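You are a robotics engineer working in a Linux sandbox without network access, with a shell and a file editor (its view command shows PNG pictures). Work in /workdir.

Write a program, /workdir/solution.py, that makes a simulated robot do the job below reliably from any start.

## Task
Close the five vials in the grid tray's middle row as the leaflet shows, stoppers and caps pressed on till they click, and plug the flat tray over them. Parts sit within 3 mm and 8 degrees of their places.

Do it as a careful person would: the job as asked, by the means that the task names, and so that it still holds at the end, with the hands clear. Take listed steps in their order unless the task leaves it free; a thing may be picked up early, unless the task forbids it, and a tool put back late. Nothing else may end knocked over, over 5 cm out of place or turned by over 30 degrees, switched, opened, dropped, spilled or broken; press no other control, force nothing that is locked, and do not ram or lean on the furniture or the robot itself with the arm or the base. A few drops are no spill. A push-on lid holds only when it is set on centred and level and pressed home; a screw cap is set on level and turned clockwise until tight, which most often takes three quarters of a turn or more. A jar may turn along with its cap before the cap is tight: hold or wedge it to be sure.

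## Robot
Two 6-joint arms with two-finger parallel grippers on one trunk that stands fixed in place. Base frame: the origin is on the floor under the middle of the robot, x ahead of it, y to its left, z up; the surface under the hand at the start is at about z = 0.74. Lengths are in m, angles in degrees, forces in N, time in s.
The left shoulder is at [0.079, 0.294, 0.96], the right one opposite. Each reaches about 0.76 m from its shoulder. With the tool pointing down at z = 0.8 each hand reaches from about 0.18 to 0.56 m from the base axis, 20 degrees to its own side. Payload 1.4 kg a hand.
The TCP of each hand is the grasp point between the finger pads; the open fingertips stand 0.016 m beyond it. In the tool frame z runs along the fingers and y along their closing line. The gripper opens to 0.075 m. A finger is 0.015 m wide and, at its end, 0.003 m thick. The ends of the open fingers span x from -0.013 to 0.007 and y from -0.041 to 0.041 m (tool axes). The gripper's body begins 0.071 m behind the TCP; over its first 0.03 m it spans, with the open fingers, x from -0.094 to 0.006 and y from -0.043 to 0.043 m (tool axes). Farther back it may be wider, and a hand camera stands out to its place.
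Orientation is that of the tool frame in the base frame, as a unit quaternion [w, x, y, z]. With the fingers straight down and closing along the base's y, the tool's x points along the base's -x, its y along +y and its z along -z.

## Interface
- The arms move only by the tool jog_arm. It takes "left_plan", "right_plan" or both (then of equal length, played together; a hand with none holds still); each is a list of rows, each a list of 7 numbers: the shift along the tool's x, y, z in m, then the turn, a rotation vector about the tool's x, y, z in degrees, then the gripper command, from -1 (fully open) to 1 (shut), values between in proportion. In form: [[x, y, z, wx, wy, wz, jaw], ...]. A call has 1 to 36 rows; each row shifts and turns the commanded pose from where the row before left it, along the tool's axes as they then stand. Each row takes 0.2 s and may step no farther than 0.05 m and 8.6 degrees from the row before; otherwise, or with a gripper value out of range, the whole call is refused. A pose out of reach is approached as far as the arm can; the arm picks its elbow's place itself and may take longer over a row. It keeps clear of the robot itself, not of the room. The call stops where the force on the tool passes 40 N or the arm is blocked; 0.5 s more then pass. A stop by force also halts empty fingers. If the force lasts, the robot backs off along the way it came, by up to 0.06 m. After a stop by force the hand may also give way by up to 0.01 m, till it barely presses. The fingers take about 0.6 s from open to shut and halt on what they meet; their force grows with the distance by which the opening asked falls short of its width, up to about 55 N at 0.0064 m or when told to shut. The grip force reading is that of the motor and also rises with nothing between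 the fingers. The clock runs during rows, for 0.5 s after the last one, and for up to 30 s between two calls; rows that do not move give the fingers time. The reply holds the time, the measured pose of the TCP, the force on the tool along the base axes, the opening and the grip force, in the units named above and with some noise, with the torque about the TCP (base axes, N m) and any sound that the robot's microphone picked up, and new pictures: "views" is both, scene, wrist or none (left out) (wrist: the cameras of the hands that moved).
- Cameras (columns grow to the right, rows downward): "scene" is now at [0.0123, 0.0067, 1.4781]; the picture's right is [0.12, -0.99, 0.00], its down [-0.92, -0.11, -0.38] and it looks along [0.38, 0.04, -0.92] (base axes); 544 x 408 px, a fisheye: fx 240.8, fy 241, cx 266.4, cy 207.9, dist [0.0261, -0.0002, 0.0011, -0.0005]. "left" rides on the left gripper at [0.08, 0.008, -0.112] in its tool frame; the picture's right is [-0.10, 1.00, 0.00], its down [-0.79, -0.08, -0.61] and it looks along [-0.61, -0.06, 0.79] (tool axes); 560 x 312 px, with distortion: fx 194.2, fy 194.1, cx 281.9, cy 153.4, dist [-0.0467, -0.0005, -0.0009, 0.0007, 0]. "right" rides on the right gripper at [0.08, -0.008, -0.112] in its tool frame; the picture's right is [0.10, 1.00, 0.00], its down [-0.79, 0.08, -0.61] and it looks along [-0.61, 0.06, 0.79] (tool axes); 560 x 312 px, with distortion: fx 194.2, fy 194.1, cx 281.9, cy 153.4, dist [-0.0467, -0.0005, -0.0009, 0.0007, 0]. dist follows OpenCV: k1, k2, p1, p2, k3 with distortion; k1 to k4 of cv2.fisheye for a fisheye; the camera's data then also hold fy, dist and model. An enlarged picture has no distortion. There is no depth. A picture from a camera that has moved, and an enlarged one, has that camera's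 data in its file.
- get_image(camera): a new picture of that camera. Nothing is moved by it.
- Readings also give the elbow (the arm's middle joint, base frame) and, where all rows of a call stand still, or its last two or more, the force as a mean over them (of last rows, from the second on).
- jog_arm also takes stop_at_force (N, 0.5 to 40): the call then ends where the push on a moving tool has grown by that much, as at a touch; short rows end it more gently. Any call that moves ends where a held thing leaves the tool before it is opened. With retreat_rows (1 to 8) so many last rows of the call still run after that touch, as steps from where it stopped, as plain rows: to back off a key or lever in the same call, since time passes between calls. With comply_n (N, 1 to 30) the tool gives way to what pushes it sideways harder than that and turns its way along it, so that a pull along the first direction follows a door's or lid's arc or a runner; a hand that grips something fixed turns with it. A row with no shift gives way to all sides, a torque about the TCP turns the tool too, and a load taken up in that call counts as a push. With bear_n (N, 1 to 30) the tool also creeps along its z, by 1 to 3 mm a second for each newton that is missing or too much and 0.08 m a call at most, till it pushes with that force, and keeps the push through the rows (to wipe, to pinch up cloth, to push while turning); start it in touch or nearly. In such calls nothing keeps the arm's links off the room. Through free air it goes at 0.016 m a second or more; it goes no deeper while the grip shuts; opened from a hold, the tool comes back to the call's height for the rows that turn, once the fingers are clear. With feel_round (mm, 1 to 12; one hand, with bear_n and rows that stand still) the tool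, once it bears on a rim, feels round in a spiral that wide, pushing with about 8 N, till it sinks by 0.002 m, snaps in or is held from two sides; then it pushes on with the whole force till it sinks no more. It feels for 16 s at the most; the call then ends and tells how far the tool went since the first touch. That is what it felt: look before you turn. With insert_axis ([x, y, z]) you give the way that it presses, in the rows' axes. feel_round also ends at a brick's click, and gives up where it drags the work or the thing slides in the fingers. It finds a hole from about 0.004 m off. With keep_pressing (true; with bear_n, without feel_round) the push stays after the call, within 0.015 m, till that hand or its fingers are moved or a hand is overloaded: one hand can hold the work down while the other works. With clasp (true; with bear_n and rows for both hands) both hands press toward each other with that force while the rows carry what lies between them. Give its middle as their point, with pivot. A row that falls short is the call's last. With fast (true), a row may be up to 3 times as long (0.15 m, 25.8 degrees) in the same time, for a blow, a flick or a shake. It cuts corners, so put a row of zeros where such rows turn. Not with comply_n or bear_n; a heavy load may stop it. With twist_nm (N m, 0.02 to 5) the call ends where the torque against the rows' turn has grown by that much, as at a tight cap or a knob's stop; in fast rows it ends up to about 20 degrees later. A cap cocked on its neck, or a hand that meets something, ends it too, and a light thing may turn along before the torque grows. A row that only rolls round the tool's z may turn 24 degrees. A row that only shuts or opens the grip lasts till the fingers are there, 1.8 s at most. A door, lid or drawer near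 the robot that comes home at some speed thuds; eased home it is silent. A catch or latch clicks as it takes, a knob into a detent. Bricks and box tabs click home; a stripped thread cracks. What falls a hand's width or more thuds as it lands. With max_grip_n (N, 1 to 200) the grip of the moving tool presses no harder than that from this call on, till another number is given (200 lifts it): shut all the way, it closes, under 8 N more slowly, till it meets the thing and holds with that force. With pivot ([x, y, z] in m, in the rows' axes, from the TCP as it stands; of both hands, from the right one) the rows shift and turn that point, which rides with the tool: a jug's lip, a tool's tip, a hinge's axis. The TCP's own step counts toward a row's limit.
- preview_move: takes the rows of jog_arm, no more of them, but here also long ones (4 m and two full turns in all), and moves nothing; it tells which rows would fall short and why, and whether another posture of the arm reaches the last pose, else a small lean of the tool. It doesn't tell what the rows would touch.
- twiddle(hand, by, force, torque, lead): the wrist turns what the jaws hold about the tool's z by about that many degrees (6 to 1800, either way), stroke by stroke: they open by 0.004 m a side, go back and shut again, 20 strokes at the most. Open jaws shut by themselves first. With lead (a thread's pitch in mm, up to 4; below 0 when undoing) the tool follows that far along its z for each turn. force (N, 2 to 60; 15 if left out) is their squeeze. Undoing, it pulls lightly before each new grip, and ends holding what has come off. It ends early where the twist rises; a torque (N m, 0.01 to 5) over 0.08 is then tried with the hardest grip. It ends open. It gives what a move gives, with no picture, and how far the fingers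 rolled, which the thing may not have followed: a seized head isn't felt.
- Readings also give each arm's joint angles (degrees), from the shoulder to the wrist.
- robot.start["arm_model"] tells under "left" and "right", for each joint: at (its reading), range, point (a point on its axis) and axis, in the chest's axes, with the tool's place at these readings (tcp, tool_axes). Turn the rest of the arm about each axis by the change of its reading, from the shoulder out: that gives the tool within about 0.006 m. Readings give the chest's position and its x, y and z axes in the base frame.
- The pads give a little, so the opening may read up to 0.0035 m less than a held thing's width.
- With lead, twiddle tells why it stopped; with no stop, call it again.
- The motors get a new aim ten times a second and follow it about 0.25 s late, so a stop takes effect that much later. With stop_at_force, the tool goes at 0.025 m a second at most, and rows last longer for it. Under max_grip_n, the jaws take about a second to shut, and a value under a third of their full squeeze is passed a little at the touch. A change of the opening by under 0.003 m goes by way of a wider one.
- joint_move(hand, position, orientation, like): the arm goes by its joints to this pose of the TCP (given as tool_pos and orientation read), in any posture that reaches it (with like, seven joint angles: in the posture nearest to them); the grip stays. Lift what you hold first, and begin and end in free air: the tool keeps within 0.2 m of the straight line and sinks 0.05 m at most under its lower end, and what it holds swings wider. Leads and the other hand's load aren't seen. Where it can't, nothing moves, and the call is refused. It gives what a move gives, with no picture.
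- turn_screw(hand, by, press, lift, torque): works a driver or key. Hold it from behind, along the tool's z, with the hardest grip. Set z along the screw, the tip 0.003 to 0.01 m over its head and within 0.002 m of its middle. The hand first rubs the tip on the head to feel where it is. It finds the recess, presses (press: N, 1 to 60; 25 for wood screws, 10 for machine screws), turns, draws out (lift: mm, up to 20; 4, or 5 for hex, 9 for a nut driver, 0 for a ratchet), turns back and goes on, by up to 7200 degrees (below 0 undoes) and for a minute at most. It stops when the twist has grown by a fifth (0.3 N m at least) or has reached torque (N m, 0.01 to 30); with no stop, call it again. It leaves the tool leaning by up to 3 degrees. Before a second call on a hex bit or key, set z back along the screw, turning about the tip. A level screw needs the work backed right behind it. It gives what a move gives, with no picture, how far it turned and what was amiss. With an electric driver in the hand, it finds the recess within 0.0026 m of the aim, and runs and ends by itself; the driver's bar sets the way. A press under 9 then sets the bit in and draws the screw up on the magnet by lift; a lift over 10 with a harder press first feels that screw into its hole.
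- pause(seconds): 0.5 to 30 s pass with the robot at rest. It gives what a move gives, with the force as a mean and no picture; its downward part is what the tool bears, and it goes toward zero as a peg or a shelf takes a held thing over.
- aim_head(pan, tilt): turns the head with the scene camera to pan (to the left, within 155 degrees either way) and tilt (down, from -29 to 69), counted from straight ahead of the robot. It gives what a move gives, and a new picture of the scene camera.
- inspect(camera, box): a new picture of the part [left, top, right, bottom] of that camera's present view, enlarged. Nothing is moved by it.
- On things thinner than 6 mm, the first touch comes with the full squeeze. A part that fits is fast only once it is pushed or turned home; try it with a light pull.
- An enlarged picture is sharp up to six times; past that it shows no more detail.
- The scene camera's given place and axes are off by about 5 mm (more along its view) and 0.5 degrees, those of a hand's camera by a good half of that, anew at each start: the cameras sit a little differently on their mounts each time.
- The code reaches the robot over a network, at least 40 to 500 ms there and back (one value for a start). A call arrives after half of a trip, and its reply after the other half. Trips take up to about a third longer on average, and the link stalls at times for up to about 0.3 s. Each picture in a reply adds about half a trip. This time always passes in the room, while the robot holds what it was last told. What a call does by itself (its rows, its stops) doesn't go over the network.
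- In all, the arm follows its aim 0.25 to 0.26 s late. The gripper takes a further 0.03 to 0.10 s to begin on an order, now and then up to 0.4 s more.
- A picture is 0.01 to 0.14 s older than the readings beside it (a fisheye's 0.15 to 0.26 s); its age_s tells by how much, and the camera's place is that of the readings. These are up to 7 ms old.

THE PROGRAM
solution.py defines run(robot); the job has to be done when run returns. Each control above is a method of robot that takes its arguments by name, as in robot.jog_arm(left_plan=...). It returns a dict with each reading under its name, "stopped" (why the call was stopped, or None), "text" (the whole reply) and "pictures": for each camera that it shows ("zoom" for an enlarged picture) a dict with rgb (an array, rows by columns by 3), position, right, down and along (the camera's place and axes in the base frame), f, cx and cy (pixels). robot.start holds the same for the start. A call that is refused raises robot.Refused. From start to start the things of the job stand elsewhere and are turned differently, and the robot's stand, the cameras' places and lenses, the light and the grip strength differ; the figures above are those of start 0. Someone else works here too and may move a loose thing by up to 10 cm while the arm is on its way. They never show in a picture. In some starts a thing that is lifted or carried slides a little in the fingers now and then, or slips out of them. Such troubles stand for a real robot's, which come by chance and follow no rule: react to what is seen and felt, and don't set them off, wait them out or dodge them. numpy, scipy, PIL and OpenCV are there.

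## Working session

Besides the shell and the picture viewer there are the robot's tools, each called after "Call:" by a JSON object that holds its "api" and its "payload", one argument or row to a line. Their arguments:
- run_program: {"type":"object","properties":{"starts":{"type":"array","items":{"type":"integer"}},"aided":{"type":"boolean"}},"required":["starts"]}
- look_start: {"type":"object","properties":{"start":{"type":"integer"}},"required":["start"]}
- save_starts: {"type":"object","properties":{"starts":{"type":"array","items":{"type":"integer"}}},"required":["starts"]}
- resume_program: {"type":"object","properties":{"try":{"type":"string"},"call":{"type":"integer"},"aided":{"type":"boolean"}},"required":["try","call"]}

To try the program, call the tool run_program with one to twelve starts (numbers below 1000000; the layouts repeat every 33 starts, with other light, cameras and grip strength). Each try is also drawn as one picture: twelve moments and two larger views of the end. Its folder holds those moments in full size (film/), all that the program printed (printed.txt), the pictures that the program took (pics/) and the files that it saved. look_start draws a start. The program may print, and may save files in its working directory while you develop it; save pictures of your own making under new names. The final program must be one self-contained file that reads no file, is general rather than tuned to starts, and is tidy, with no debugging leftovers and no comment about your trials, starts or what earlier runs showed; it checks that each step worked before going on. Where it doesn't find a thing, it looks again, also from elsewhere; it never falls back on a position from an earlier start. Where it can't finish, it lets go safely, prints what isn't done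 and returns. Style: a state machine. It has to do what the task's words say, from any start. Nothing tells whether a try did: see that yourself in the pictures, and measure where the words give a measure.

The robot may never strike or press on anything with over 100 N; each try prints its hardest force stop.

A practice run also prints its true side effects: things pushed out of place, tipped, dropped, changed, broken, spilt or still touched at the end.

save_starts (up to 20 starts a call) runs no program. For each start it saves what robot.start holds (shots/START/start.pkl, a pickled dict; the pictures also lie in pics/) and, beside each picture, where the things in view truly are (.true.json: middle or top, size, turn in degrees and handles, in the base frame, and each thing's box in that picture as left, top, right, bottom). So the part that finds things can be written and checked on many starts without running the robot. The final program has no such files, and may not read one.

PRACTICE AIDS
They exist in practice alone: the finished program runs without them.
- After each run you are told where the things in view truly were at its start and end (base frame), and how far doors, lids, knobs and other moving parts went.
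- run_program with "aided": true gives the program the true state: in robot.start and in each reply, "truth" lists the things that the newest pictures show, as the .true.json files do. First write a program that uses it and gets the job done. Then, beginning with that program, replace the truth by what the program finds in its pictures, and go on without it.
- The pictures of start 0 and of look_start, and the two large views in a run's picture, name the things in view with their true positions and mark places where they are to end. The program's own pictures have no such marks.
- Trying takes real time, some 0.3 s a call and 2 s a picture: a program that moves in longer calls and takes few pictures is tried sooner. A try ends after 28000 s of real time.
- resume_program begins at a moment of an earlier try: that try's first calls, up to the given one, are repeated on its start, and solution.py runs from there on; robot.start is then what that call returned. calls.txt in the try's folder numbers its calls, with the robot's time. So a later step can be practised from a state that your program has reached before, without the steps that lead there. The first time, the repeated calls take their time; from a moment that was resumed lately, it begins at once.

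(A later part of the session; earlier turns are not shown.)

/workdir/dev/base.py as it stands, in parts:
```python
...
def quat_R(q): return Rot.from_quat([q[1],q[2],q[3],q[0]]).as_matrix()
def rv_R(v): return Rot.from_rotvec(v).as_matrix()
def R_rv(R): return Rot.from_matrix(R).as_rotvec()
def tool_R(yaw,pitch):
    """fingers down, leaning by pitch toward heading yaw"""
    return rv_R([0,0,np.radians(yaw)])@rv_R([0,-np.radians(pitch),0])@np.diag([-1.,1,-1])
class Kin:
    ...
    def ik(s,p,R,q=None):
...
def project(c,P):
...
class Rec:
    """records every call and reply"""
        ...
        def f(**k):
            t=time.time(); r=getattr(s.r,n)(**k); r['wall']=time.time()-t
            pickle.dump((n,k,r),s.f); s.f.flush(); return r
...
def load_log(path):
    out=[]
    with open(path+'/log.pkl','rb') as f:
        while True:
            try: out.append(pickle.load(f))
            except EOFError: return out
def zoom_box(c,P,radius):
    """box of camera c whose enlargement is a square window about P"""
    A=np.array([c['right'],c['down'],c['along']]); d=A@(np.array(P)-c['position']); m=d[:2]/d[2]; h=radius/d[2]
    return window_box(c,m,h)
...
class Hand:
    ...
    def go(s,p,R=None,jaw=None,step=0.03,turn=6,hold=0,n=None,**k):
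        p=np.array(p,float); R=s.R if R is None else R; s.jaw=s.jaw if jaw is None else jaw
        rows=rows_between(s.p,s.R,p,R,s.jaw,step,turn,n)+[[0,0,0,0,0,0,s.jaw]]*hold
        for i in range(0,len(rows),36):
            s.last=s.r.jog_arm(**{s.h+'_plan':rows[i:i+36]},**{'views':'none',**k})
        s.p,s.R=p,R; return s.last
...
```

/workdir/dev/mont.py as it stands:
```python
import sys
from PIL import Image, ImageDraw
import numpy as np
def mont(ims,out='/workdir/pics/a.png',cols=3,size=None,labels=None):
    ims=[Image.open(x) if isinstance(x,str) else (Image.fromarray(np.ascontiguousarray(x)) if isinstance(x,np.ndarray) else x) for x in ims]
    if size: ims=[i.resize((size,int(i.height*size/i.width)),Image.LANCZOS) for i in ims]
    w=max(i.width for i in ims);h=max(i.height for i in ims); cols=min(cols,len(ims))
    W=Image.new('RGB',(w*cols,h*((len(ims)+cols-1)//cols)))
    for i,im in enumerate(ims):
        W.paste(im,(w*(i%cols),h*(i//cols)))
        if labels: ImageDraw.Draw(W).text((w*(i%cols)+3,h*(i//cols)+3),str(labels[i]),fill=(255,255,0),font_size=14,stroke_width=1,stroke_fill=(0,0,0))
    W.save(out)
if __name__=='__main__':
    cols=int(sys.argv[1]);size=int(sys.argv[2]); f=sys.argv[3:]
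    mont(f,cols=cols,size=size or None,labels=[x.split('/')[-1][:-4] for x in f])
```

View /workdir/pics/a.png

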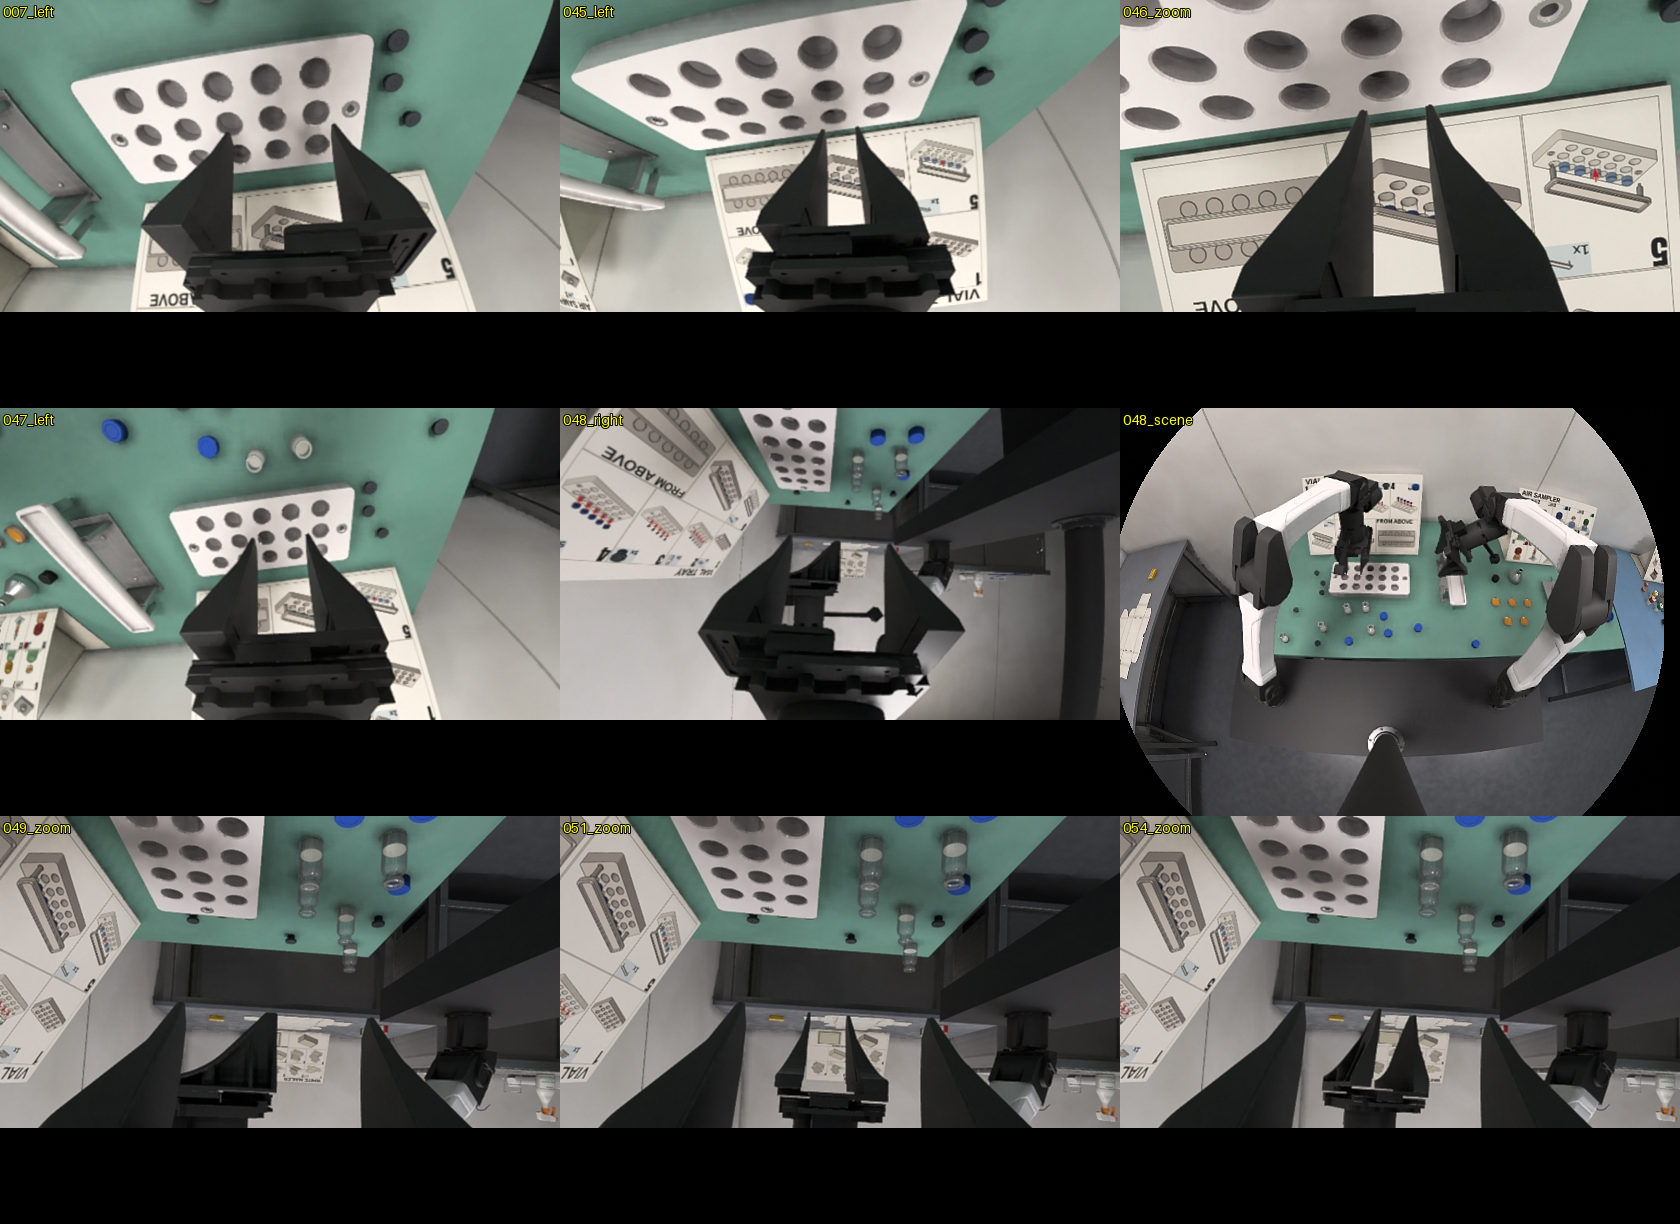

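```bash
cd /workdir; head -16 runs/006_start5/printed.txt; python3 - <<'EOF'
import sys; sys.path.insert(0,'dev')
from base import *
L=load_log('runs/006_start5')
std=set(L[0][2].keys())
for n,k,r in L[1:14]:
    print(n,r.get('left_joint angles'),round(r['wall'],2),[l for l in r['text'].split('\n') if l.split(':')[0] not in std and 'allow a turn' not in l])
from mont import mont
import cv2
ims=[]
for i,box in ((49,(160,180,300,312)),(51,(210,180,350,312)),(54,(190,180,330,312))):
    im=L[i][2]['pictures']['zoom']['rgb'][box[1]:box[3],box[0]:box[2]]
    ims.append(cv2.resize((255*(im/255.)**0.5).astype('uint8'),None,fx=3,fy=3,interpolation=cv2.INTER_CUBIC))
im=L[48][2]['pictures']['right']['rgb'][130:262,200:340]
ims.append(cv2.resize((255*(im/255.)**0.5).astype('uint8'),None,fx=3,fy=3,interpolation=cv2.INTER_CUBIC))
mont(ims,cols=4)
EOF
```

```text
 t 8.0 cmd [478. 100. 900.] err [1.1 3.7 3.9] [-0.7 -2.2 -0.6] F [-9.5, 5.5, -2.1] w 0.075 
still t 8.8 cmd [478. 100. 900.] err [2.3 3.2 5.2] [-0.9 -2.6 -0.5] F [-10.1, 4.5, -2.4] w 0.075 
still t 9.6 cmd [478. 100. 900.] err [2.4 3.2 5.2] [-0.9 -2.6 -0.5] F [-10.4, 4.6, -2.6] w 0.075 
still t 10.4 cmd [478. 100. 900.] err [2.4 3.2 5.2] [-0.9 -2.6 -0.5] F [-10.0, 4.4, -2.6] w 0.075 
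down t 11.7 cmd [478. 100. 830.] err [-10.4   7.8   6. ] [ 0.5  0.7 -0.5] F [6.7, -2.0, 0.5] w 0.075 
ax0 t 12.7 cmd [479. 100. 830.] err [-7.9  6.3  4.8] [ 0.1 -0.1 -0.5] F [8.4, -2.4, 1.0] w 0.075 
ax0 t 13.7 cmd [480. 100. 830.] err [-7.7  6.4  5.2] [ 0.1 -0.3 -0.3] F [-6.9, 2.9, -0.7] w 0.075 
ax0 t 14.8 cmd [481. 100. 830.] err [-6.5  5.5  5.6] [-0.1 -0.6 -0.3] F [-10.6, 3.6, -0.6] w 0.075 
ax0 t 15.8 cmd [482. 100. 830.] err [-7.4  5.4  5.5] [-0.1 -0.6 -0.3] F [-9.8, 4.8, 0.4] w 0.075 
ax0 t 16.8 cmd [483. 100. 830.] err [-5.8  4.7  5.3] [-0.2 -0.9 -0.3] F [-9.9, 4.7, -0.6] w 0.075 
ax0 t 17.8 cmd [482. 100. 830.] err [-5.8  4.9  5.2] [-0.1 -0.7 -0.3] F [2.5, -0.9, 1.5] w 0.075 
ax0 t 18.8 cmd [481. 100. 830.] err [-6.9  5.5  3.4] [ 0.1 -0.3 -0.3] F [7.3, -2.2, 0.4] w 0.075 
ax0 t 19.8 cmd [480. 100. 830.] err [-8.4  6.2  1.7] [ 0.2  0.1 -0.3] F [11.2, -3.7, -1.5] w 0.075 
ax0 t 20.8 cmd [479. 100. 830.] err [-8.6  7.1  0.9] [ 0.2  0.1 -0.3] F [10.9, -5.5, -0.2] w 0.075 
ax0 t 21.8 cmd [478. 100. 830.] err [-8.4  7.   0.9] [ 0.2  0.2 -0.3] F [11.6, -5.0, 0.0] w 0.075 
ax1 t 22.8 cmd [478. 101. 830.] err [-8.2  6.   0.9] [ 0.2  0.1 -0.3] F [10.4, -3.5, -0.9] w 0.075 
jog_arm [12.2, 8.8, 0.0, 83.8, 87.0, 90.4, 11.8] 2.11 []
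aim_head [12.2, 8.8, 0.0, 83.8, 87.0, 90.4, 11.8] 1.58 []
jog_arm [23.1, 58.8, 0.0, 33.7, 85.2, 90.2, 22.5] 1.27 ['left hand out of reach, approached as far as the arm can: row 9 (row 9: joint 4 at its end (1 is at the shoulder); short by 0.01 m and 0.0 degrees)']
jog_arm [23.1, 58.9, 0.0, 33.3, 85.2, 90.2, 22.6] 0.46 ['left_mean force: [-11.03, 4.69, -2.58]', 'right_mean force: [-0.11, 2.51, -1.4]']
jog_arm [23.1, 58.9, 0.0, 33.2, 85.2, 90.2, 22.6] 0.4 ['left_mean force: [-10.34, 4.92, -2.41]', 'right_mean force: [-0.16, 2.56, -1.42]']
jog_arm [23.1, 58.9, 0.0, 33.2, 85.2, 90.2, 22.6] 0.34 ['left_mean force: [-10.03, 5.17, -2.58]', 'right_mean force: [-0.38, 2.48, -1.25]']
jog_arm [23.1, 57.9, 0.0, 51.5, 71.5, 90.2, 22.7] 1.2 []
jog_arm [23.2, 57.9, 0.0, 51.6, 70.4, 90.2, 22.7] 0.72 []
jog_arm [23.1, 57.9, 0.0, 51.4, 70.4, 90.2, 22.7] 0.6 []
jog_arm [23.1, 58.2, 0.0, 50.8, 70.4, 90.2, 22.7] 0.54 []
jog_arm [23.1, 58.2, 0.0, 50.8, 70.4, 90.2, 22.7] 0.53 []
jog_arm [23.0, 58.8, 0.0, 49.6, 70.7, 90.2, 22.7] 0.57 []
jog_arm [23.1, 58.8, 0.0, 49.7, 70.8, 90.2, 22.7] 0.83 []Traceback (most recent call last):
  File "<stdin>", line 11, in <module>
IndexError: list index out of range
```

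View /workdir/pics/a.png

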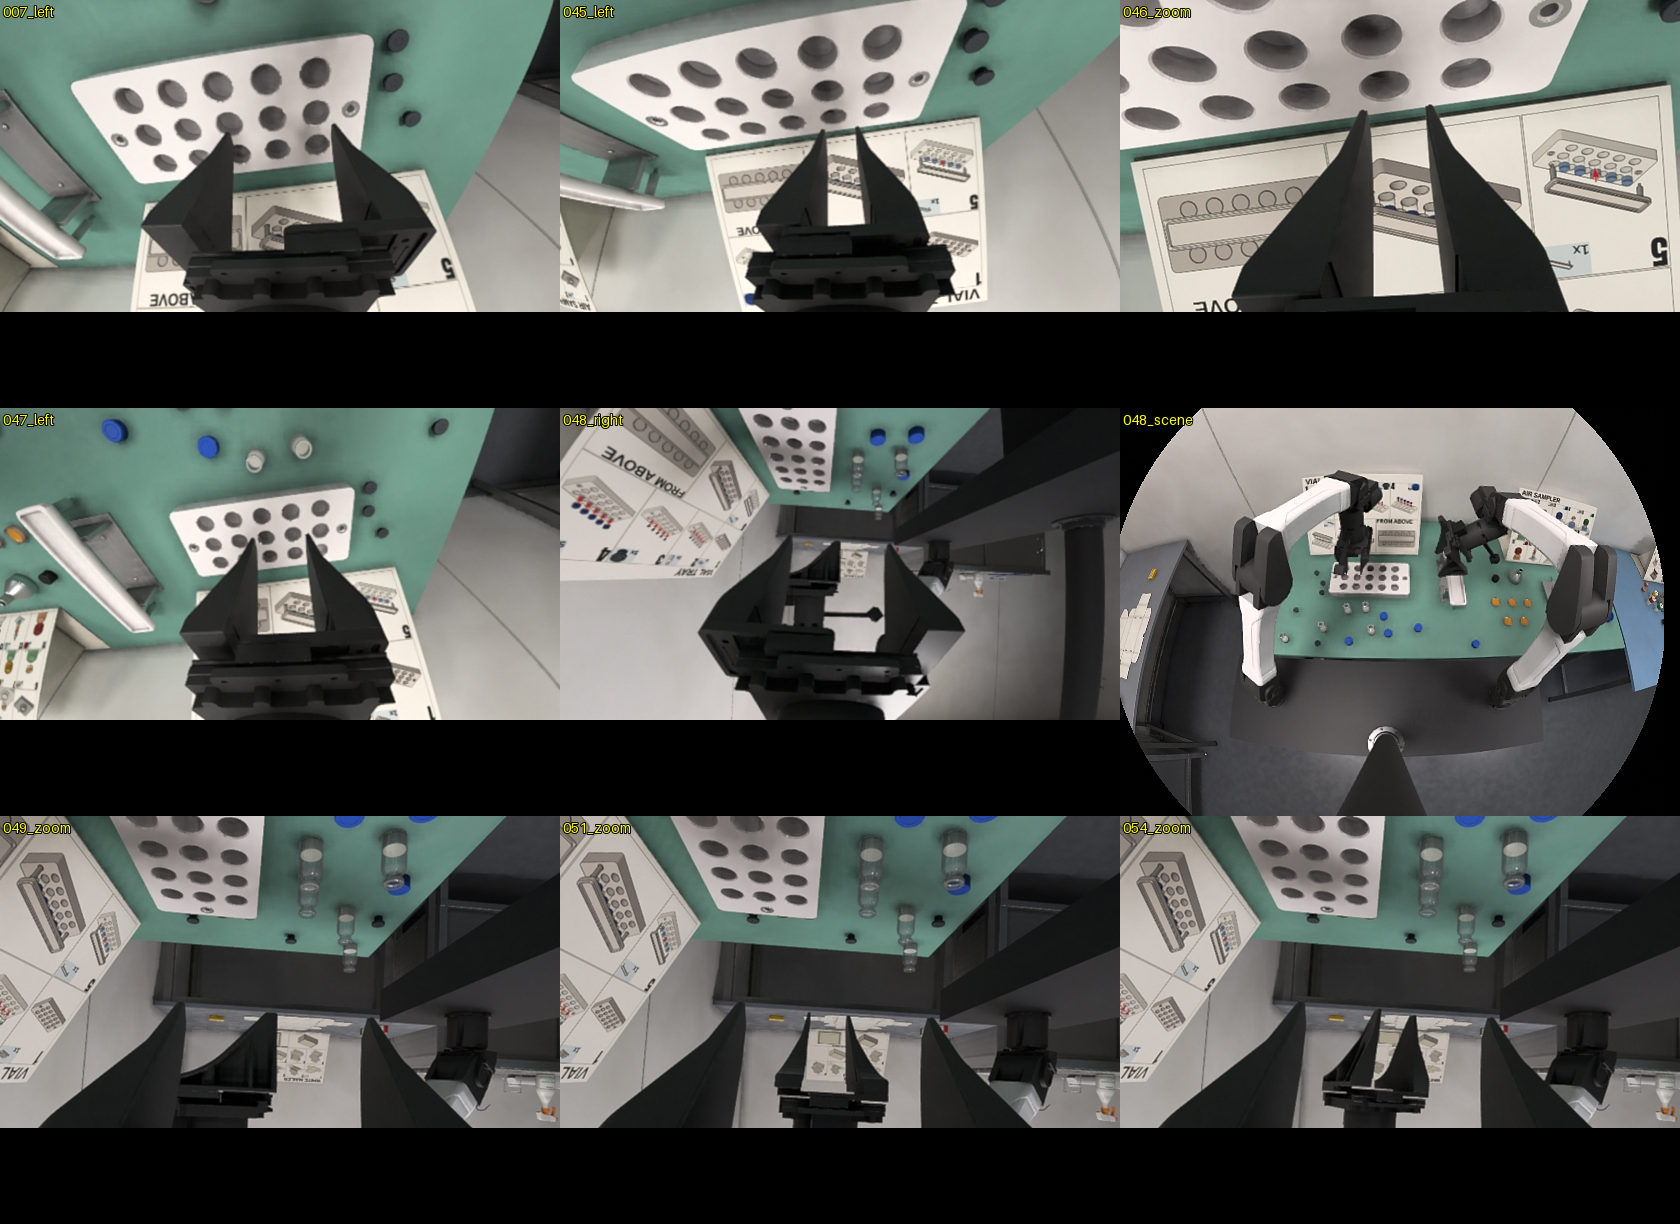

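```bash
cd /workdir; cat > dev/t1.py <<'EOF'
import sys; sys.path.insert(0,'dev')
from base import *
from mont import mont
import cv2
def rectify(c,centre,yaw,z,w,h,res):
    u=(np.arange(int(w/res))-int(w/res)/2+.5)*res; v=(np.arange(int(h/res))-int(h/res)/2+.5)*res
    U,V=np.meshgrid(u,-v); cs,sn=np.cos(np.radians(yaw)),np.sin(np.radians(yaw))
    P=np.stack([centre[0]+cs*U-sn*V,centre[1]+sn*U+cs*V,np.full_like(U,z)],-1)
    uv=project(c,P).astype('float32')
    return cv2.remap(c['rgb'],uv[...,0],uv[...,1],cv2.INTER_CUBIC),U,V
if __name__=='__main__':
  ims=[]
  for s in (0,1,2,14,16,10):
    L=load_log(f'runs/005_start{s}')
    t=[t for t in L[0][2]['truth'] if 'grid' in t['name']][0]
    c=L[7 if t['centre'][0]>0.55 else 4][2]['pictures']['zoom']
    im,U,V=rectify(c,t['centre'],t['yaw']%180-180,0.768,0.32,0.18,0.0004); ims.append(im)
    g=im.min(2); m=(g>0.8*np.percentile(g,90)).astype('uint8')
    n,lab,st,ce=cv2.connectedComponentsWithStats(1-m)
    H=np.array([[U[lab==i].mean(),V[lab==i].mean(),2*np.sqrt(st[i,4]/np.pi)*0.0004] for i in range(1,n) if 500<st[i,4]<6000])*1e3
    B=H[H[:,2]>22]; m0=B[:,:2].mean(0); 
    ij=np.round((B[:,:2]-m0)/[42,38]); A=np.linalg.lstsq(ij,B[:,:2]-m0,rcond=None)[0]
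    print(s,len(B),m0.round(1),np.linalg.norm(A,axis=1).round(2),B[:,2].mean().round(1),(H[H[:,2]<22]-np.r_[m0,0]).round(1).tolist())
  L=load_log('runs/006_start5')
  Z=[r['pictures'] for n,k,r in L if r.get('pictures')]
  im2=[]
  for i,box in ((-3,(160,180,300,312)),(-2,(210,180,350,312)),(-1,(190,180,330,312))):
    im=Z[i]['zoom']['rgb'][box[1]:box[3],box[0]:box[2]]
    im2.append(cv2.resize((255*(im/255.)**0.5).astype('uint8'),(400,377),interpolation=cv2.INTER_CUBIC))
  im=Z[-4]['right']['rgb'][130:262,200:340]
  im2.append(cv2.resize((255*(im/255.)**0.5).astype('uint8'),(400,377),interpolation=cv2.INTER_CUBIC))
  mont([ims[1],ims[3],np.hstack(im2[:2]),np.hstack(im2[2:])],cols=2)
EOF
python3 dev/t1.py
```

```text
0 15 [3.4 0.4] [43.75 37.92] 26.2 [[121.5, 1.9, 16.1], [-121.5, -0.2, 16.0], [-66.4, -87.3, 10.2]]
1 15 [-1.9 -4.3] [44.29 38.08] 26.8 [[123.0, 1.5, 17.1], [-123.1, 0.5, 17.2]]
2 15 [ 0.7 -5.3] [44.09 37.93] 26.7 [[122.5, 1.4, 17.3], [-122.5, 0.7, 17.1]]
14 15 [-2.   4.3] [44.14 38.2 ] 26.5 [[-122.7, 1.1, 16.5], [122.6, 0.8, 16.7]]
16 15 [3.1 8.1] [44.23 38.32] 26.7 [[-122.8, 1.5, 17.1], [122.9, 0.7, 17.1]]
10 15 [ 3.6 -6.8] [43.87 37.53] 26.3 [[-121.6, 1.2, 16.7], [122.1, 1.1, 16.8]]
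```

View /workdir/pics/a.png

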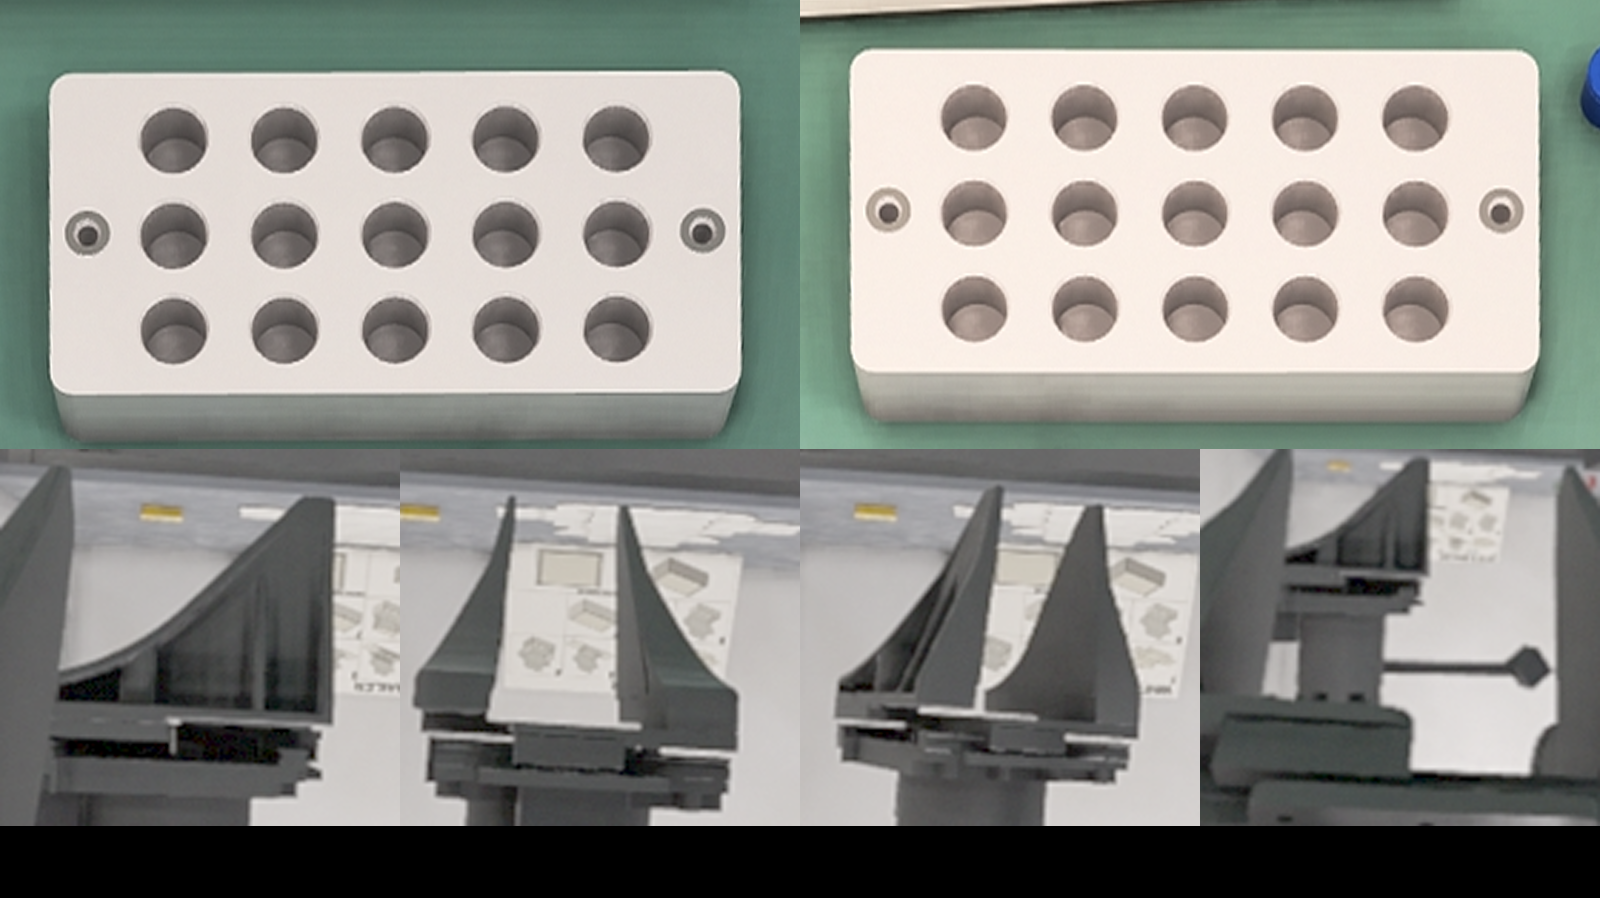

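```bash
cd /workdir; cat > solution.py <<'EOF'
import sys; sys.path.insert(0,'/workdir/dev')
from base import *
def run(robot):
    robot=Rec(robot); H={h:Hand(robot,h) for h in ('left','right')}
    park={'left':([0.16,0.55,1.0],tool_R(65,10)),'right':([0.16,-0.55,1.0],tool_R(-65,10))}
    for h in H: H[h].go(*park[h])
    r=robot.aim_head(pan=0,tilt=66)
    t=[t for t in r['truth'] if 'grid' in t['name']][0]
    robot.inspect(camera='scene',box=zoom_box(r['pictures']['scene'],t['centre'],0.16))
    rng=np.random.default_rng(0)
    for h in H:
        K=Kin(robot.start['arm_model'][h],np.array(robot.start['chest position'])); n=0
        while n<28:
            p=np.array(t['centre'])+[rng.uniform(-0.1,0),rng.uniform(-0.1,0.1),rng.uniform(0.085,0.16)]
            d=p-K.pt[0]; R=tool_R(np.degrees(np.arctan2(d[1],d[0]))+rng.uniform(-45,45),rng.uniform(5,45))
            q,e=K.ik(p,R)
            if e>1e-4 or np.degrees(q[2])<25 or np.degrees(q[3])>80: continue
            if n==0: H[h].go(np.r_[p[:2],0.93],R)
            H[h].go(p,R,hold=3,views='wrist'); n+=1
        H[h].go(H[h].p+[-0.03,0,0.04]); H[h].go(*park[h])
EOF
```

```text
(no output)
```

Call:
{"api": "run_program", "payload": {
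  "starts": [5,1,4,7],
  "aided": true
}}

```text
start 5: the program ran to its end; ended at 184 s after 66 calls; force stops 0; side effects: none; picture: runs/007_start5/film.png
truly, at the start (base frame, m): long white grid tray middle [0.478, 0.063, 0.754], turned -91.0 degrees; powder vial middle [0.293, 0.208, 0.764], turned -134.0 degrees; powder vial middle [0.252, 0.338, 0.764], turned -179.0 degrees; powder vial middle [0.285, 0.05, 0.764], turned -20.0 degrees; powder vial middle [0.357, 0.131, 0.764], turned -52.0 degrees; powder vial middle [0.363, 0.071, 0.764], turned -102.0 degrees; flat white cover tray middle [0.49, -0.225, 0.779], turned 0.0 degrees; long grey stopper middle [0.466, 0.233, 0.746], turned -77.0 degrees; blue vial cap middle [0.3, -0.1, 0.747], turned 117.0 degrees; long grey stopper middle [0.512, 0.263, 0.746], turned -75.0 degrees; blue vial cap middle [0.244, -0.289, 0.747], turned 95.0 degrees; long grey stopper middle [0.242, 0.223, 0.746], turned 114.0 degrees; blue vial cap middle [0.252, 0.121, 0.747], turned 128.0 degrees; long grey stopper middle [0.428, 0.231, 0.746], turned -179.0 degrees; blue vial cap middle [0.281, -0.003, 0.747], turned -154.0 degrees; long grey stopper middle [0.359, 0.317, 0.746], turned -73.0 degrees
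truly, at the end (base frame, m): long white grid tray middle [0.478, 0.063, 0.754], turned -91.0 degrees; powder vial middle [0.293, 0.208, 0.764], turned -134.0 degrees; powder vial middle [0.252, 0.338, 0.764], turned -179.0 degrees; powder vial middle [0.285, 0.05, 0.764], turned -20.0 degrees; powder vial middle [0.357, 0.131, 0.764], turned -52.0 degrees; powder vial middle [0.363, 0.071, 0.764], turned -102.0 degrees; flat white cover tray middle [0.49, -0.225, 0.779], turned 0.0 degrees; long grey stopper middle [0.466, 0.233, 0.746], turned -77.0 degrees; blue vial cap middle [0.3, -0.1, 0.747], turned 117.0 degrees; blue vial cap middle [0.244, -0.289, 0.747], turned 95.0 degrees; blue vial cap middle [0.252, 0.121, 0.747], turned 128.0 degrees; blue vial cap middle [0.281, -0.003, 0.747], turned -154.0 degrees; blue vial cap middle [0.34, 0.012, 0.747], turned -90.0 degrees; agar dish middle [0.325, -0.495, 0.746], turned 90.0 degrees; agar dish middle [0.325, -0.425, 0.746], turned 90.0 degrees; agar dish middle [0.4, -0.53, 0.746], turned 90.0 degrees

start 1: the program ran to its end; ended at 174 s after 66 calls; force stops 0; side effects: none; picture: runs/007_start1/film.png
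truly, at the start (base frame, m): long white grid tray middle [0.569, -0.024, 0.754], turned -90.0 degrees; powder vial middle [0.621, 0.235, 0.764], turned -11.0 degrees; powder vial middle [0.395, 0.147, 0.764], turned -109.0 degrees; powder vial middle [0.654, 0.302, 0.764], turned 175.0 degrees; powder vial middle [0.421, -0.058, 0.764], turned 81.0 degrees; powder vial middle [0.438, 0.307, 0.764], turned 167.0 degrees; flat white cover tray middle [0.637, -0.34, 0.767], turned -166.0 degrees; long grey stopper middle [0.458, 0.005, 0.746], turned 61.0 degrees; blue vial cap middle [0.45, -0.128, 0.747], turned 97.0 degrees; long grey stopper middle [0.47, 0.182, 0.746], turned -37.0 degrees; blue vial cap middle [0.707, -0.219, 0.747], turned 100.0 degrees; long grey stopper middle [0.369, 0.013, 0.746], turned 157.0 degrees; blue vial cap middle [0.443, 0.056, 0.747], turned -70.0 degrees; long grey stopper middle [0.475, -0.065, 0.746], turned -121.0 degrees; blue vial cap middle [0.439, -0.176, 0.747], turned -164.0 degrees; long grey stopper middle [0.577, 0.166, 0.746], turned -154.0 degrees
truly, at the end (base frame, m): long white grid tray middle [0.569, -0.024, 0.754], turned -90.0 degrees; powder vial middle [0.621, 0.235, 0.764], turned -11.0 degrees; powder vial middle [0.395, 0.147, 0.764], turned -109.0 degrees; powder vial middle [0.654, 0.302, 0.764], turned 175.0 degrees; powder vial middle [0.421, -0.058, 0.764], turned 81.0 degrees; powder vial middle [0.438, 0.307, 0.764], turned 167.0 degrees; flat white cover tray middle [0.637, -0.34, 0.767], turned -166.0 degrees; long grey stopper middle [0.458, 0.005, 0.746], turned 61.0 degrees; blue vial cap middle [0.45, -0.128, 0.747], turned 97.0 degrees; blue vial cap middle [0.707, -0.219, 0.747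], turned 100.0 degrees; blue vial cap middle [0.443, 0.056, 0.747], turned -70.0 degrees; long grey stopper middle [0.475, -0.065, 0.746], turned -121.0 degrees; blue vial cap middle [0.439, -0.176, 0.747], turned -164.0 degrees; long grey stopper middle [0.577, 0.166, 0.746], turned -154.0 degrees; blue vial cap middle [0.362, -0.051, 0.747], turned 75.0 degrees; agar dish middle [0.425, -0.545, 0.746], turned 90.0 degrees

start 4: the program ran to its end; ended at 180 s after 66 calls; force stops 0; side effects: none; picture: runs/007_start4/film.png
truly, at the start (base frame, m): long white grid tray middle [0.531, 0.056, 0.754], turned 94.0 degrees; powder vial middle [0.418, 0.342, 0.764], turned -56.0 degrees; powder vial middle [0.297, 0.387, 0.764], turned -107.0 degrees; powder vial middle [0.379, 0.258, 0.764], turned -41.0 degrees; powder vial middle [0.561, 0.39, 0.764], turned 99.0 degrees; powder vial middle [0.321, 0.254, 0.764], turned 176.0 degrees; flat white cover tray middle [0.52, -0.264, 0.774], turned -2.0 degrees; long grey stopper middle [0.464, 0.247, 0.746], turned -80.0 degrees; blue vial cap middle [0.392, -0.022, 0.747], turned 38.0 degrees; long grey stopper middle [0.421, 0.124, 0.746], turned 166.0 degrees; blue vial cap middle [0.329, 0.128, 0.747], turned 20.0 degrees; long grey stopper middle [0.426, 0.26, 0.746], turned -5.0 degrees; blue vial cap middle [0.311, -0.014, 0.747], turned -36.0 degrees; long grey stopper middle [0.428, -0.069, 0.746], turned 173.0 degrees; blue vial cap middle [0.343, 0.061, 0.747], turned -57.0 degrees; long grey stopper middle [0.535, 0.332, 0.746], turned 172.0 degrees
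truly, at the end (base frame, m): long white grid tray middle [0.531, 0.056, 0.754], turned 94.0 degrees; powder vial middle [0.418, 0.342, 0.764], turned -56.0 degrees; powder vial middle [0.297, 0.387, 0.764], turned -107.0 degrees; powder vial middle [0.379, 0.258, 0.764], turned -41.0 degrees; powder vial middle [0.561, 0.39, 0.764], turned 99.0 degrees; powder vial middle [0.321, 0.254, 0.764], turned 176.0 degrees; flat white cover tray middle [0.52, -0.264, 0.774], turned -2.0 degrees; blue vial cap middle [0.392, -0.022, 0.747], turned 38.0 degrees; long grey stopper middle [0.421, 0.124, 0.746], turned 166.0 degrees; blue vial cap middle [0.329, 0.128, 0.747], turned 20.0 degrees; blue vial cap middle [0.311, -0.014, 0.747], turned -36.0 degrees; long grey stopper middle [0.428, -0.069, 0.746], turned 173.0 degrees; blue vial cap middle [0.343, 0.061, 0.747], turned -57.0 degrees; blue vial cap middle [0.361, -0.077, 0.747], turned 93.0 degrees; agar dish middle [0.375, -0.445, 0.746], turned 90.0 degrees; agar dish middle [0.375, -0.375, 0.746], turned 90.0 degrees

start 7: the program ran to its end; ended at 178 s after 66 calls; force stops 0; side effects: none; picture: runs/007_start7/film.png
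truly, at the start (base frame, m): long white grid tray middle [0.534, 0.081, 0.754], turned -93.0 degrees; powder vial middle [0.405, -0.026, 0.764], turned -21.0 degrees; powder vial middle [0.334, 0.331, 0.764], turned 2.0 degrees; powder vial middle [0.352, 0.193, 0.764], turned -71.0 degrees; powder vial middle [0.366, 0.259, 0.764], turned -57.0 degrees; powder vial middle [0.43, 0.2, 0.764], turned -47.0 degrees; flat white cover tray middle [0.55, -0.261, 0.774], turned -178.0 degrees; long grey stopper middle [0.298, 0.236, 0.746], turned -125.0 degrees; blue vial cap middle [0.311, -0.037, 0.747], turned -39.0 degrees; long grey stopper middle [0.372, 0.374, 0.746], turned 9.0 degrees; blue vial cap middle [0.279, 0.039, 0.747], turned 114.0 degrees; long grey stopper middle [0.442, 0.3, 0.746], turned -108.0 degrees; blue vial cap middle [0.303, -0.134, 0.747], turned 72.0 degrees; long grey stopper middle [0.29, 0.323, 0.746], turned -158.0 degrees; blue vial cap middle [0.295, 0.171, 0.747], turned 139.0 degrees; long grey stopper middle [0.585, 0.36, 0.746], turned -132.0 degrees
truly, at the end (base frame, m): long white grid tray middle [0.534, 0.081, 0.754], turned -93.0 degrees; powder vial middle [0.405, -0.026, 0.764], turned -21.0 degrees; powder vial middle [0.334, 0.331, 0.764], turned 2.0 degrees; powder vial middle [0.352, 0.193, 0.764], turned -71.0 degrees; powder vial middle [0.366, 0.259, 0.764], turned -57.0 degrees; powder vial middle [0.43, 0.2, 0.764], turned -47.0 degrees; flat white cover tray middle [0.55, -0.261, 0.774], turned -178.0 degrees; blue vial cap middle [0.311, -0.037, 0.747], turned -39.0 degrees; blue vial cap middle [0.279, 0.039, 0.747], turned 114.0 degrees; blue vial cap middle [0.303, -0.134, 0.747], turned 72.0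 degrees; blue vial cap middle [0.295, 0.171, 0.747], turned 139.0 degrees; blue vial cap middle [0.366, -0.122, 0.747], turned -158.0 degrees; agar dish middle [0.375, -0.445, 0.746], turned 90.0 degrees; agar dish middle [0.375, -0.375, 0.746], turned 90.0 degrees; agar dish middle [0.45, -0.48, 0.746], turned 90.0 degrees; agar dish middle [0.45, -0.41, 0.746], turned 90.0 degrees
```

```bash
cd /workdir
cat > dev/trayfit.py <<'EOF'
from base import *
import cv2
from scipy.ndimage import map_coordinates
HOLES=np.array([[i*0.044,j*0.038,0] for j in (-1,0,1) for i in range(-2,3)])
def moved(c,x,pivot):
    R=rv_R(x[3:]); d=dict(c); d['position']=pivot+R@(c['position']-pivot)+x[:3]
    for k in ('right','down','along'): d[k]=R@c[k]
    return d
def gn(res,n,iters=5,scale=1.0,prior=None):
    x=np.zeros(n)
    for _ in range(iters):
        r=res(x); J=np.stack([(res(x+1e-5*e)-r)/1e-5 for e in np.eye(n)],1)
        w=1/(1+(r/scale)**2); H=J.T@(J*w[:,None]); g=J.T@(w*r)
        if prior is not None: H=H+np.diag(1/prior**2); g=g+x/prior**2
        x=x-np.linalg.solve(H,g)
    return x,res(x),H
def fit_tray(c,centre,yaw,r0=0.013,ch=0.001,dbg=False):
    Rt=rv_R([0,0,yaw]); W=HOLES@Rt.T+centre
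    g=c['rgb'].min(2).astype('float32')
    u=np.arange(-180,181)*1e-3; v=np.arange(-110,111)*1e-3; U,V=np.meshgrid(u,v)
    P=np.stack([U,V,0*U],-1)@Rt.T+centre; uv=project(c,P).astype('float32')
    im=cv2.remap(g,uv[...,0],uv[...,1],cv2.INTER_LINEAR)
    cl=cv2.morphologyEx(im,cv2.MORPH_CLOSE,np.ones((41,41)))
    n,lab,st,ce=cv2.connectedComponentsWithStats((im<0.8*cl).astype('uint8'))
    B=np.array([ce[i] for i in range(1,n) if 330<st[i,4]<850 and 0.68<st[i,4]/st[i,2]/st[i,3]<0.88 and max(st[i,2:4])<38])
    if len(B)<5: return None
    B=np.c_[(B-[180,110])*1e-3,np.zeros(len(B))]; px=project(c,B@Rt.T+centre)
    k=np.linalg.norm(B[:,None]-HOLES,axis=2).argmin(1)
    x,r,_=gn(lambda x:(project(moved(c,x,centre),W[k])-px).ravel(),6,8,3.0); c=moved(c,x,centre)
    a=np.arange(24)*np.pi/12; N=np.tile(np.c_[np.cos(a),np.sin(a),0*a],(15,1)); C=np.repeat(W,24,0)
    for reach in (3,2,2):
        vis=((c['position']-C-N*r0)*(np.array([0,0,1])-N)).sum(1)>0
        Q=C+np.where(vis[:,None],N*r0-[0,0,ch],N*(r0+ch)); T=np.cross([0,0,1],N)
        q=project(c,Q); t=project(c,Q+T*1e-4)-q; nn=np.c_[t[:,1],-t[:,0]]; nn/=np.linalg.norm(nn,axis=1)[:,None]
        nn*=np.sign(((project(c,Q+N*1e-4)-q)*nn).sum(1))[:,None]
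        s=np.arange(-reach-1,reach+1.01,0.25); S=q[:,None]+nn[:,None]*s[:,None]
        pr=map_coordinates(g,[S[...,1],S[...,0]],order=1,cval=np.nan); d=pr[:,8:]-pr[:,:-8]; ok=np.isfinite(d).all(1); d=np.nan_to_num(d)
        w=np.clip(d-0.6*d.max(1,keepdims=True),0,None); off=(w*s[4:-4]).sum(1)/(w.sum(1)+1e-9)
        white=np.nanmedian(pr[:,-1]); ok&=(d.max(1)>0.1*white)&(pr[:,-1]>0.75*white)&(pr[:,0]>0.2*white)
        e=q+nn*off[:,None]
        x,r,H=gn(lambda x:((project(moved(c,x,centre),Q[ok])-e[ok])*nn[ok]).sum(1),6,3,0.4); c=moved(c,x,centre)
    return c,r,vis[ok],np.sqrt(np.diag(np.linalg.inv(H)))
EOF
cat > dev/t2.py <<'EOF'
import sys; sys.path.insert(0,'dev')
from trayfit import *
np.set_printoptions(suppress=True,linewidth=200)
out={}
for s in (5,1,4,7):
    L=load_log(f'runs/007_start{s}')
    t=[t for t in L[0][2]['truth'] if 'grid' in t['name']][0]; ce=np.r_[t['centre'][:2],0.768]
    for h in ('left','right'):
        D=[]
        for n,k,r in L[1:]:
            if h in r.get('pictures',{}):
                c=r['pictures'][h]; f=fit_tray(c,ce,np.radians(t['yaw']))
                if f is None: continue
                c2=f[0]; A=lambda c:np.array([c['right'],c['down'],c['along']])
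                E=A(c2).T@np.linalg.inv(A(c).T); p=np.array(r[h+'_tool_pos']); R=quat_R(r[h+'_orientation'])
                p2=c2['position']+E@(p-c['position'])
                D.append(dict(p=p,R=R,p2=p2,R2=E@R,q=np.radians(np.array(r[h+'_joint angles'])[Kin.J]),F=r[h+'_ft_force'],T=r[h+'_wrist_torque'],res=np.median(abs(f[1])),n=len(f[1])))
                if s==5 and len(D)<11: print(h,r[h+'_joint angles'],((p2-p)*1e3).round(1),np.degrees(R_rv(E)).round(1),'tool',(R.T@(p2-p)*1e3).round(1),np.degrees(R.T@R_rv(E)).round(1),len(f[1]),np.median(abs(f[1])).round(2),np.median(f[1][f[2]]).round(2))
        out[s,h]=(D,L[0][2]['arm_model'][h],L[0][2]['chest position'])
pickle.dump(out,open('dev/cal.pkl','wb'))
EOF
python3 dev/t2.py
```

```text
left [30.5, 34.4, 0.0, 94.7, 24.4, 62.9, -42.5] [ 6.5  1.  -7.3] [ 2.5 -0.5 -1.1] tool [4.3 6.6 6. ] [-0.1  2.3  1.4] 196 0.24 -0.19
left [28.6, 19.2, 0.0, 110.1, 8.7, 92.6, 3.1] [ 5.6  3.5 -7.4] [ 3.3  0.4 -1.4] tool [2.2 5.5 7.9] [-1.2  1.7  2.9] 255 0.2 -0.11
left [24.9, 16.6, 0.0, 109.2, 34.2, 82.4, -18.6] [ 5.9  2.8 -6.2] [ 2.   0.2 -1.8] tool [0.2 6.2 6.5] [-0.5  1.6  2.1] 338 0.15 -0.04
left [45.8, 24.0, 0.0, 98.2, 29.2, 96.9, 12.5] [ 8.6  5.5 -8.3] [ 3.3 -0.5 -1.7] tool [0.2 9.2 9.4] [-1.9  1.3  3. ] 302 0.14 -0.05
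left [23.2, 8.9, 0.0, 113.4, 28.2, 99.1, 15.9] [ 4.6  5.9 -5.1] [ 2.7  0.9 -1.5] tool [-0.9  6.3  6.5] [-1.5  1.1  2.6] 309 0.16 0.01
left [35.3, 34.7, 0.0, 90.1, 30.3, 99.1, 19.0] [ 6.9  6.9 -6.2] [ 3.1  0.3 -1.6] tool [-1.8  8.4  7.8] [-1.9  1.1  2.8] 346 0.16 -0.1
left [35.6, 28.7, 0.0, 85.5, 50.7, 101.7, 38.2] [ 6.6  8.1 -6.5] [ 3.   0.6 -1.7] tool [-4.7  7.6  8.4] [-2.4  0.4  2.6] 354 0.14 -0.06
left [35.5, 35.4, 0.0, 79.6, 44.6, 85.0, -13.9] [ 7.3  3.3 -6.5] [ 2.7  0.1 -1.8] tool [0.3 7.6 6.9] [-0.9  2.2  2.2] 257 0.19 -0.14
left [30.3, 34.5, 0.0, 85.1, 30.8, 65.3, -35.6] [ 5.9 -0.5 -7.9] [ 2.7 -0.3 -1.2] tool [3.1 5.6 7.5] [-0.2  2.5  1.6] 136 0.18 -0.12
left [35.1, 46.6, 0.0, 55.1, 63.7, 77.4, -38.9] [ 7.9  3.  -6.6] [ 2.1  0.3 -1.6] tool [3.1 8.4 5.8] [0.3 2.1 1.6] 179 0.22 -0.19
right [34.9, 26.2, 0.0, 95.6, 20.7, 96.1, 7.4] [ -2.4 -10.2  -6.8] [-1.8  1.9  1.6] tool [ 9.4 -8.1  1.4] [-0.4  2.4 -1.8] 329 0.19 0.08
right [46.3, 41.5, 0.0, 78.2, 44.2, 86.9, -13.0] [  0.7 -13.3  -2.3] [-2.3  1.3  1.8] tool [11.4 -7.3 -0.8] [-0.5  2.6 -1.7] 322 0.16 0.03
right [39.1, 37.5, 0.0, 82.1, 35.3, 64.9, -42.0] [  5.  -36.2  -0.2] [9.4 3.8 4.2] tool [ 29.5  -7.  -20.4] [-6.  -9.1 -1. ] 101 0.74 -0.39
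right [40.0, 34.8, 0.0, 77.7, 46.6, 75.2, -34.3] [  8.6 -46.3   4.1] [9.1 4.9 5. ] tool [ 37.2 -18.7 -22.2] [-8.3 -7.8 -1.6] 175 1.05 0.0
right [56.6, 51.0, 0.0, 63.7, 29.1, 109.9, 25.2] [ -1.2 -11.2 -10.2] [-3.4  1.1  1.7] tool [11.  -9.7  3.9] [ 0.9  2.4 -3. ] 298 0.14 -0.03Traceback (most recent call last):
  File "/workdir/dev/t2.py", line 12, in <module>
    c=r['pictures'][h]; f=fit_tray(c,ce,np.radians(t['yaw']))
                          ~~~~~~~~^^^^^^^^^^^^^^^^^^^^^^^^^^^
  File "/workdir/dev/trayfit.py", line 29, in fit_tray
    x,r,_=gn(lambda x:(project(moved(c,x,centre),W[k])-px).ravel(),6,8,3.0); c=moved(c,x,centre)
          ~~^^^^^^^^^^^^^^^^^^^^^^^^^^^^^^^^^^^^^^^^^^^^^^^^^^^^^^^^^^^^^^^
  File "/workdir/dev/trayfit.py", line 15, in gn
    x=x-np.linalg.solve(H,g)
        ~~~~~~~~~~~~~~~^^^^^
    r = gufunc(a, b, signature=signature)
    raise LinAlgError("Singular matrix")
numpy.linalg.LinAlgError: Singular matrix
```

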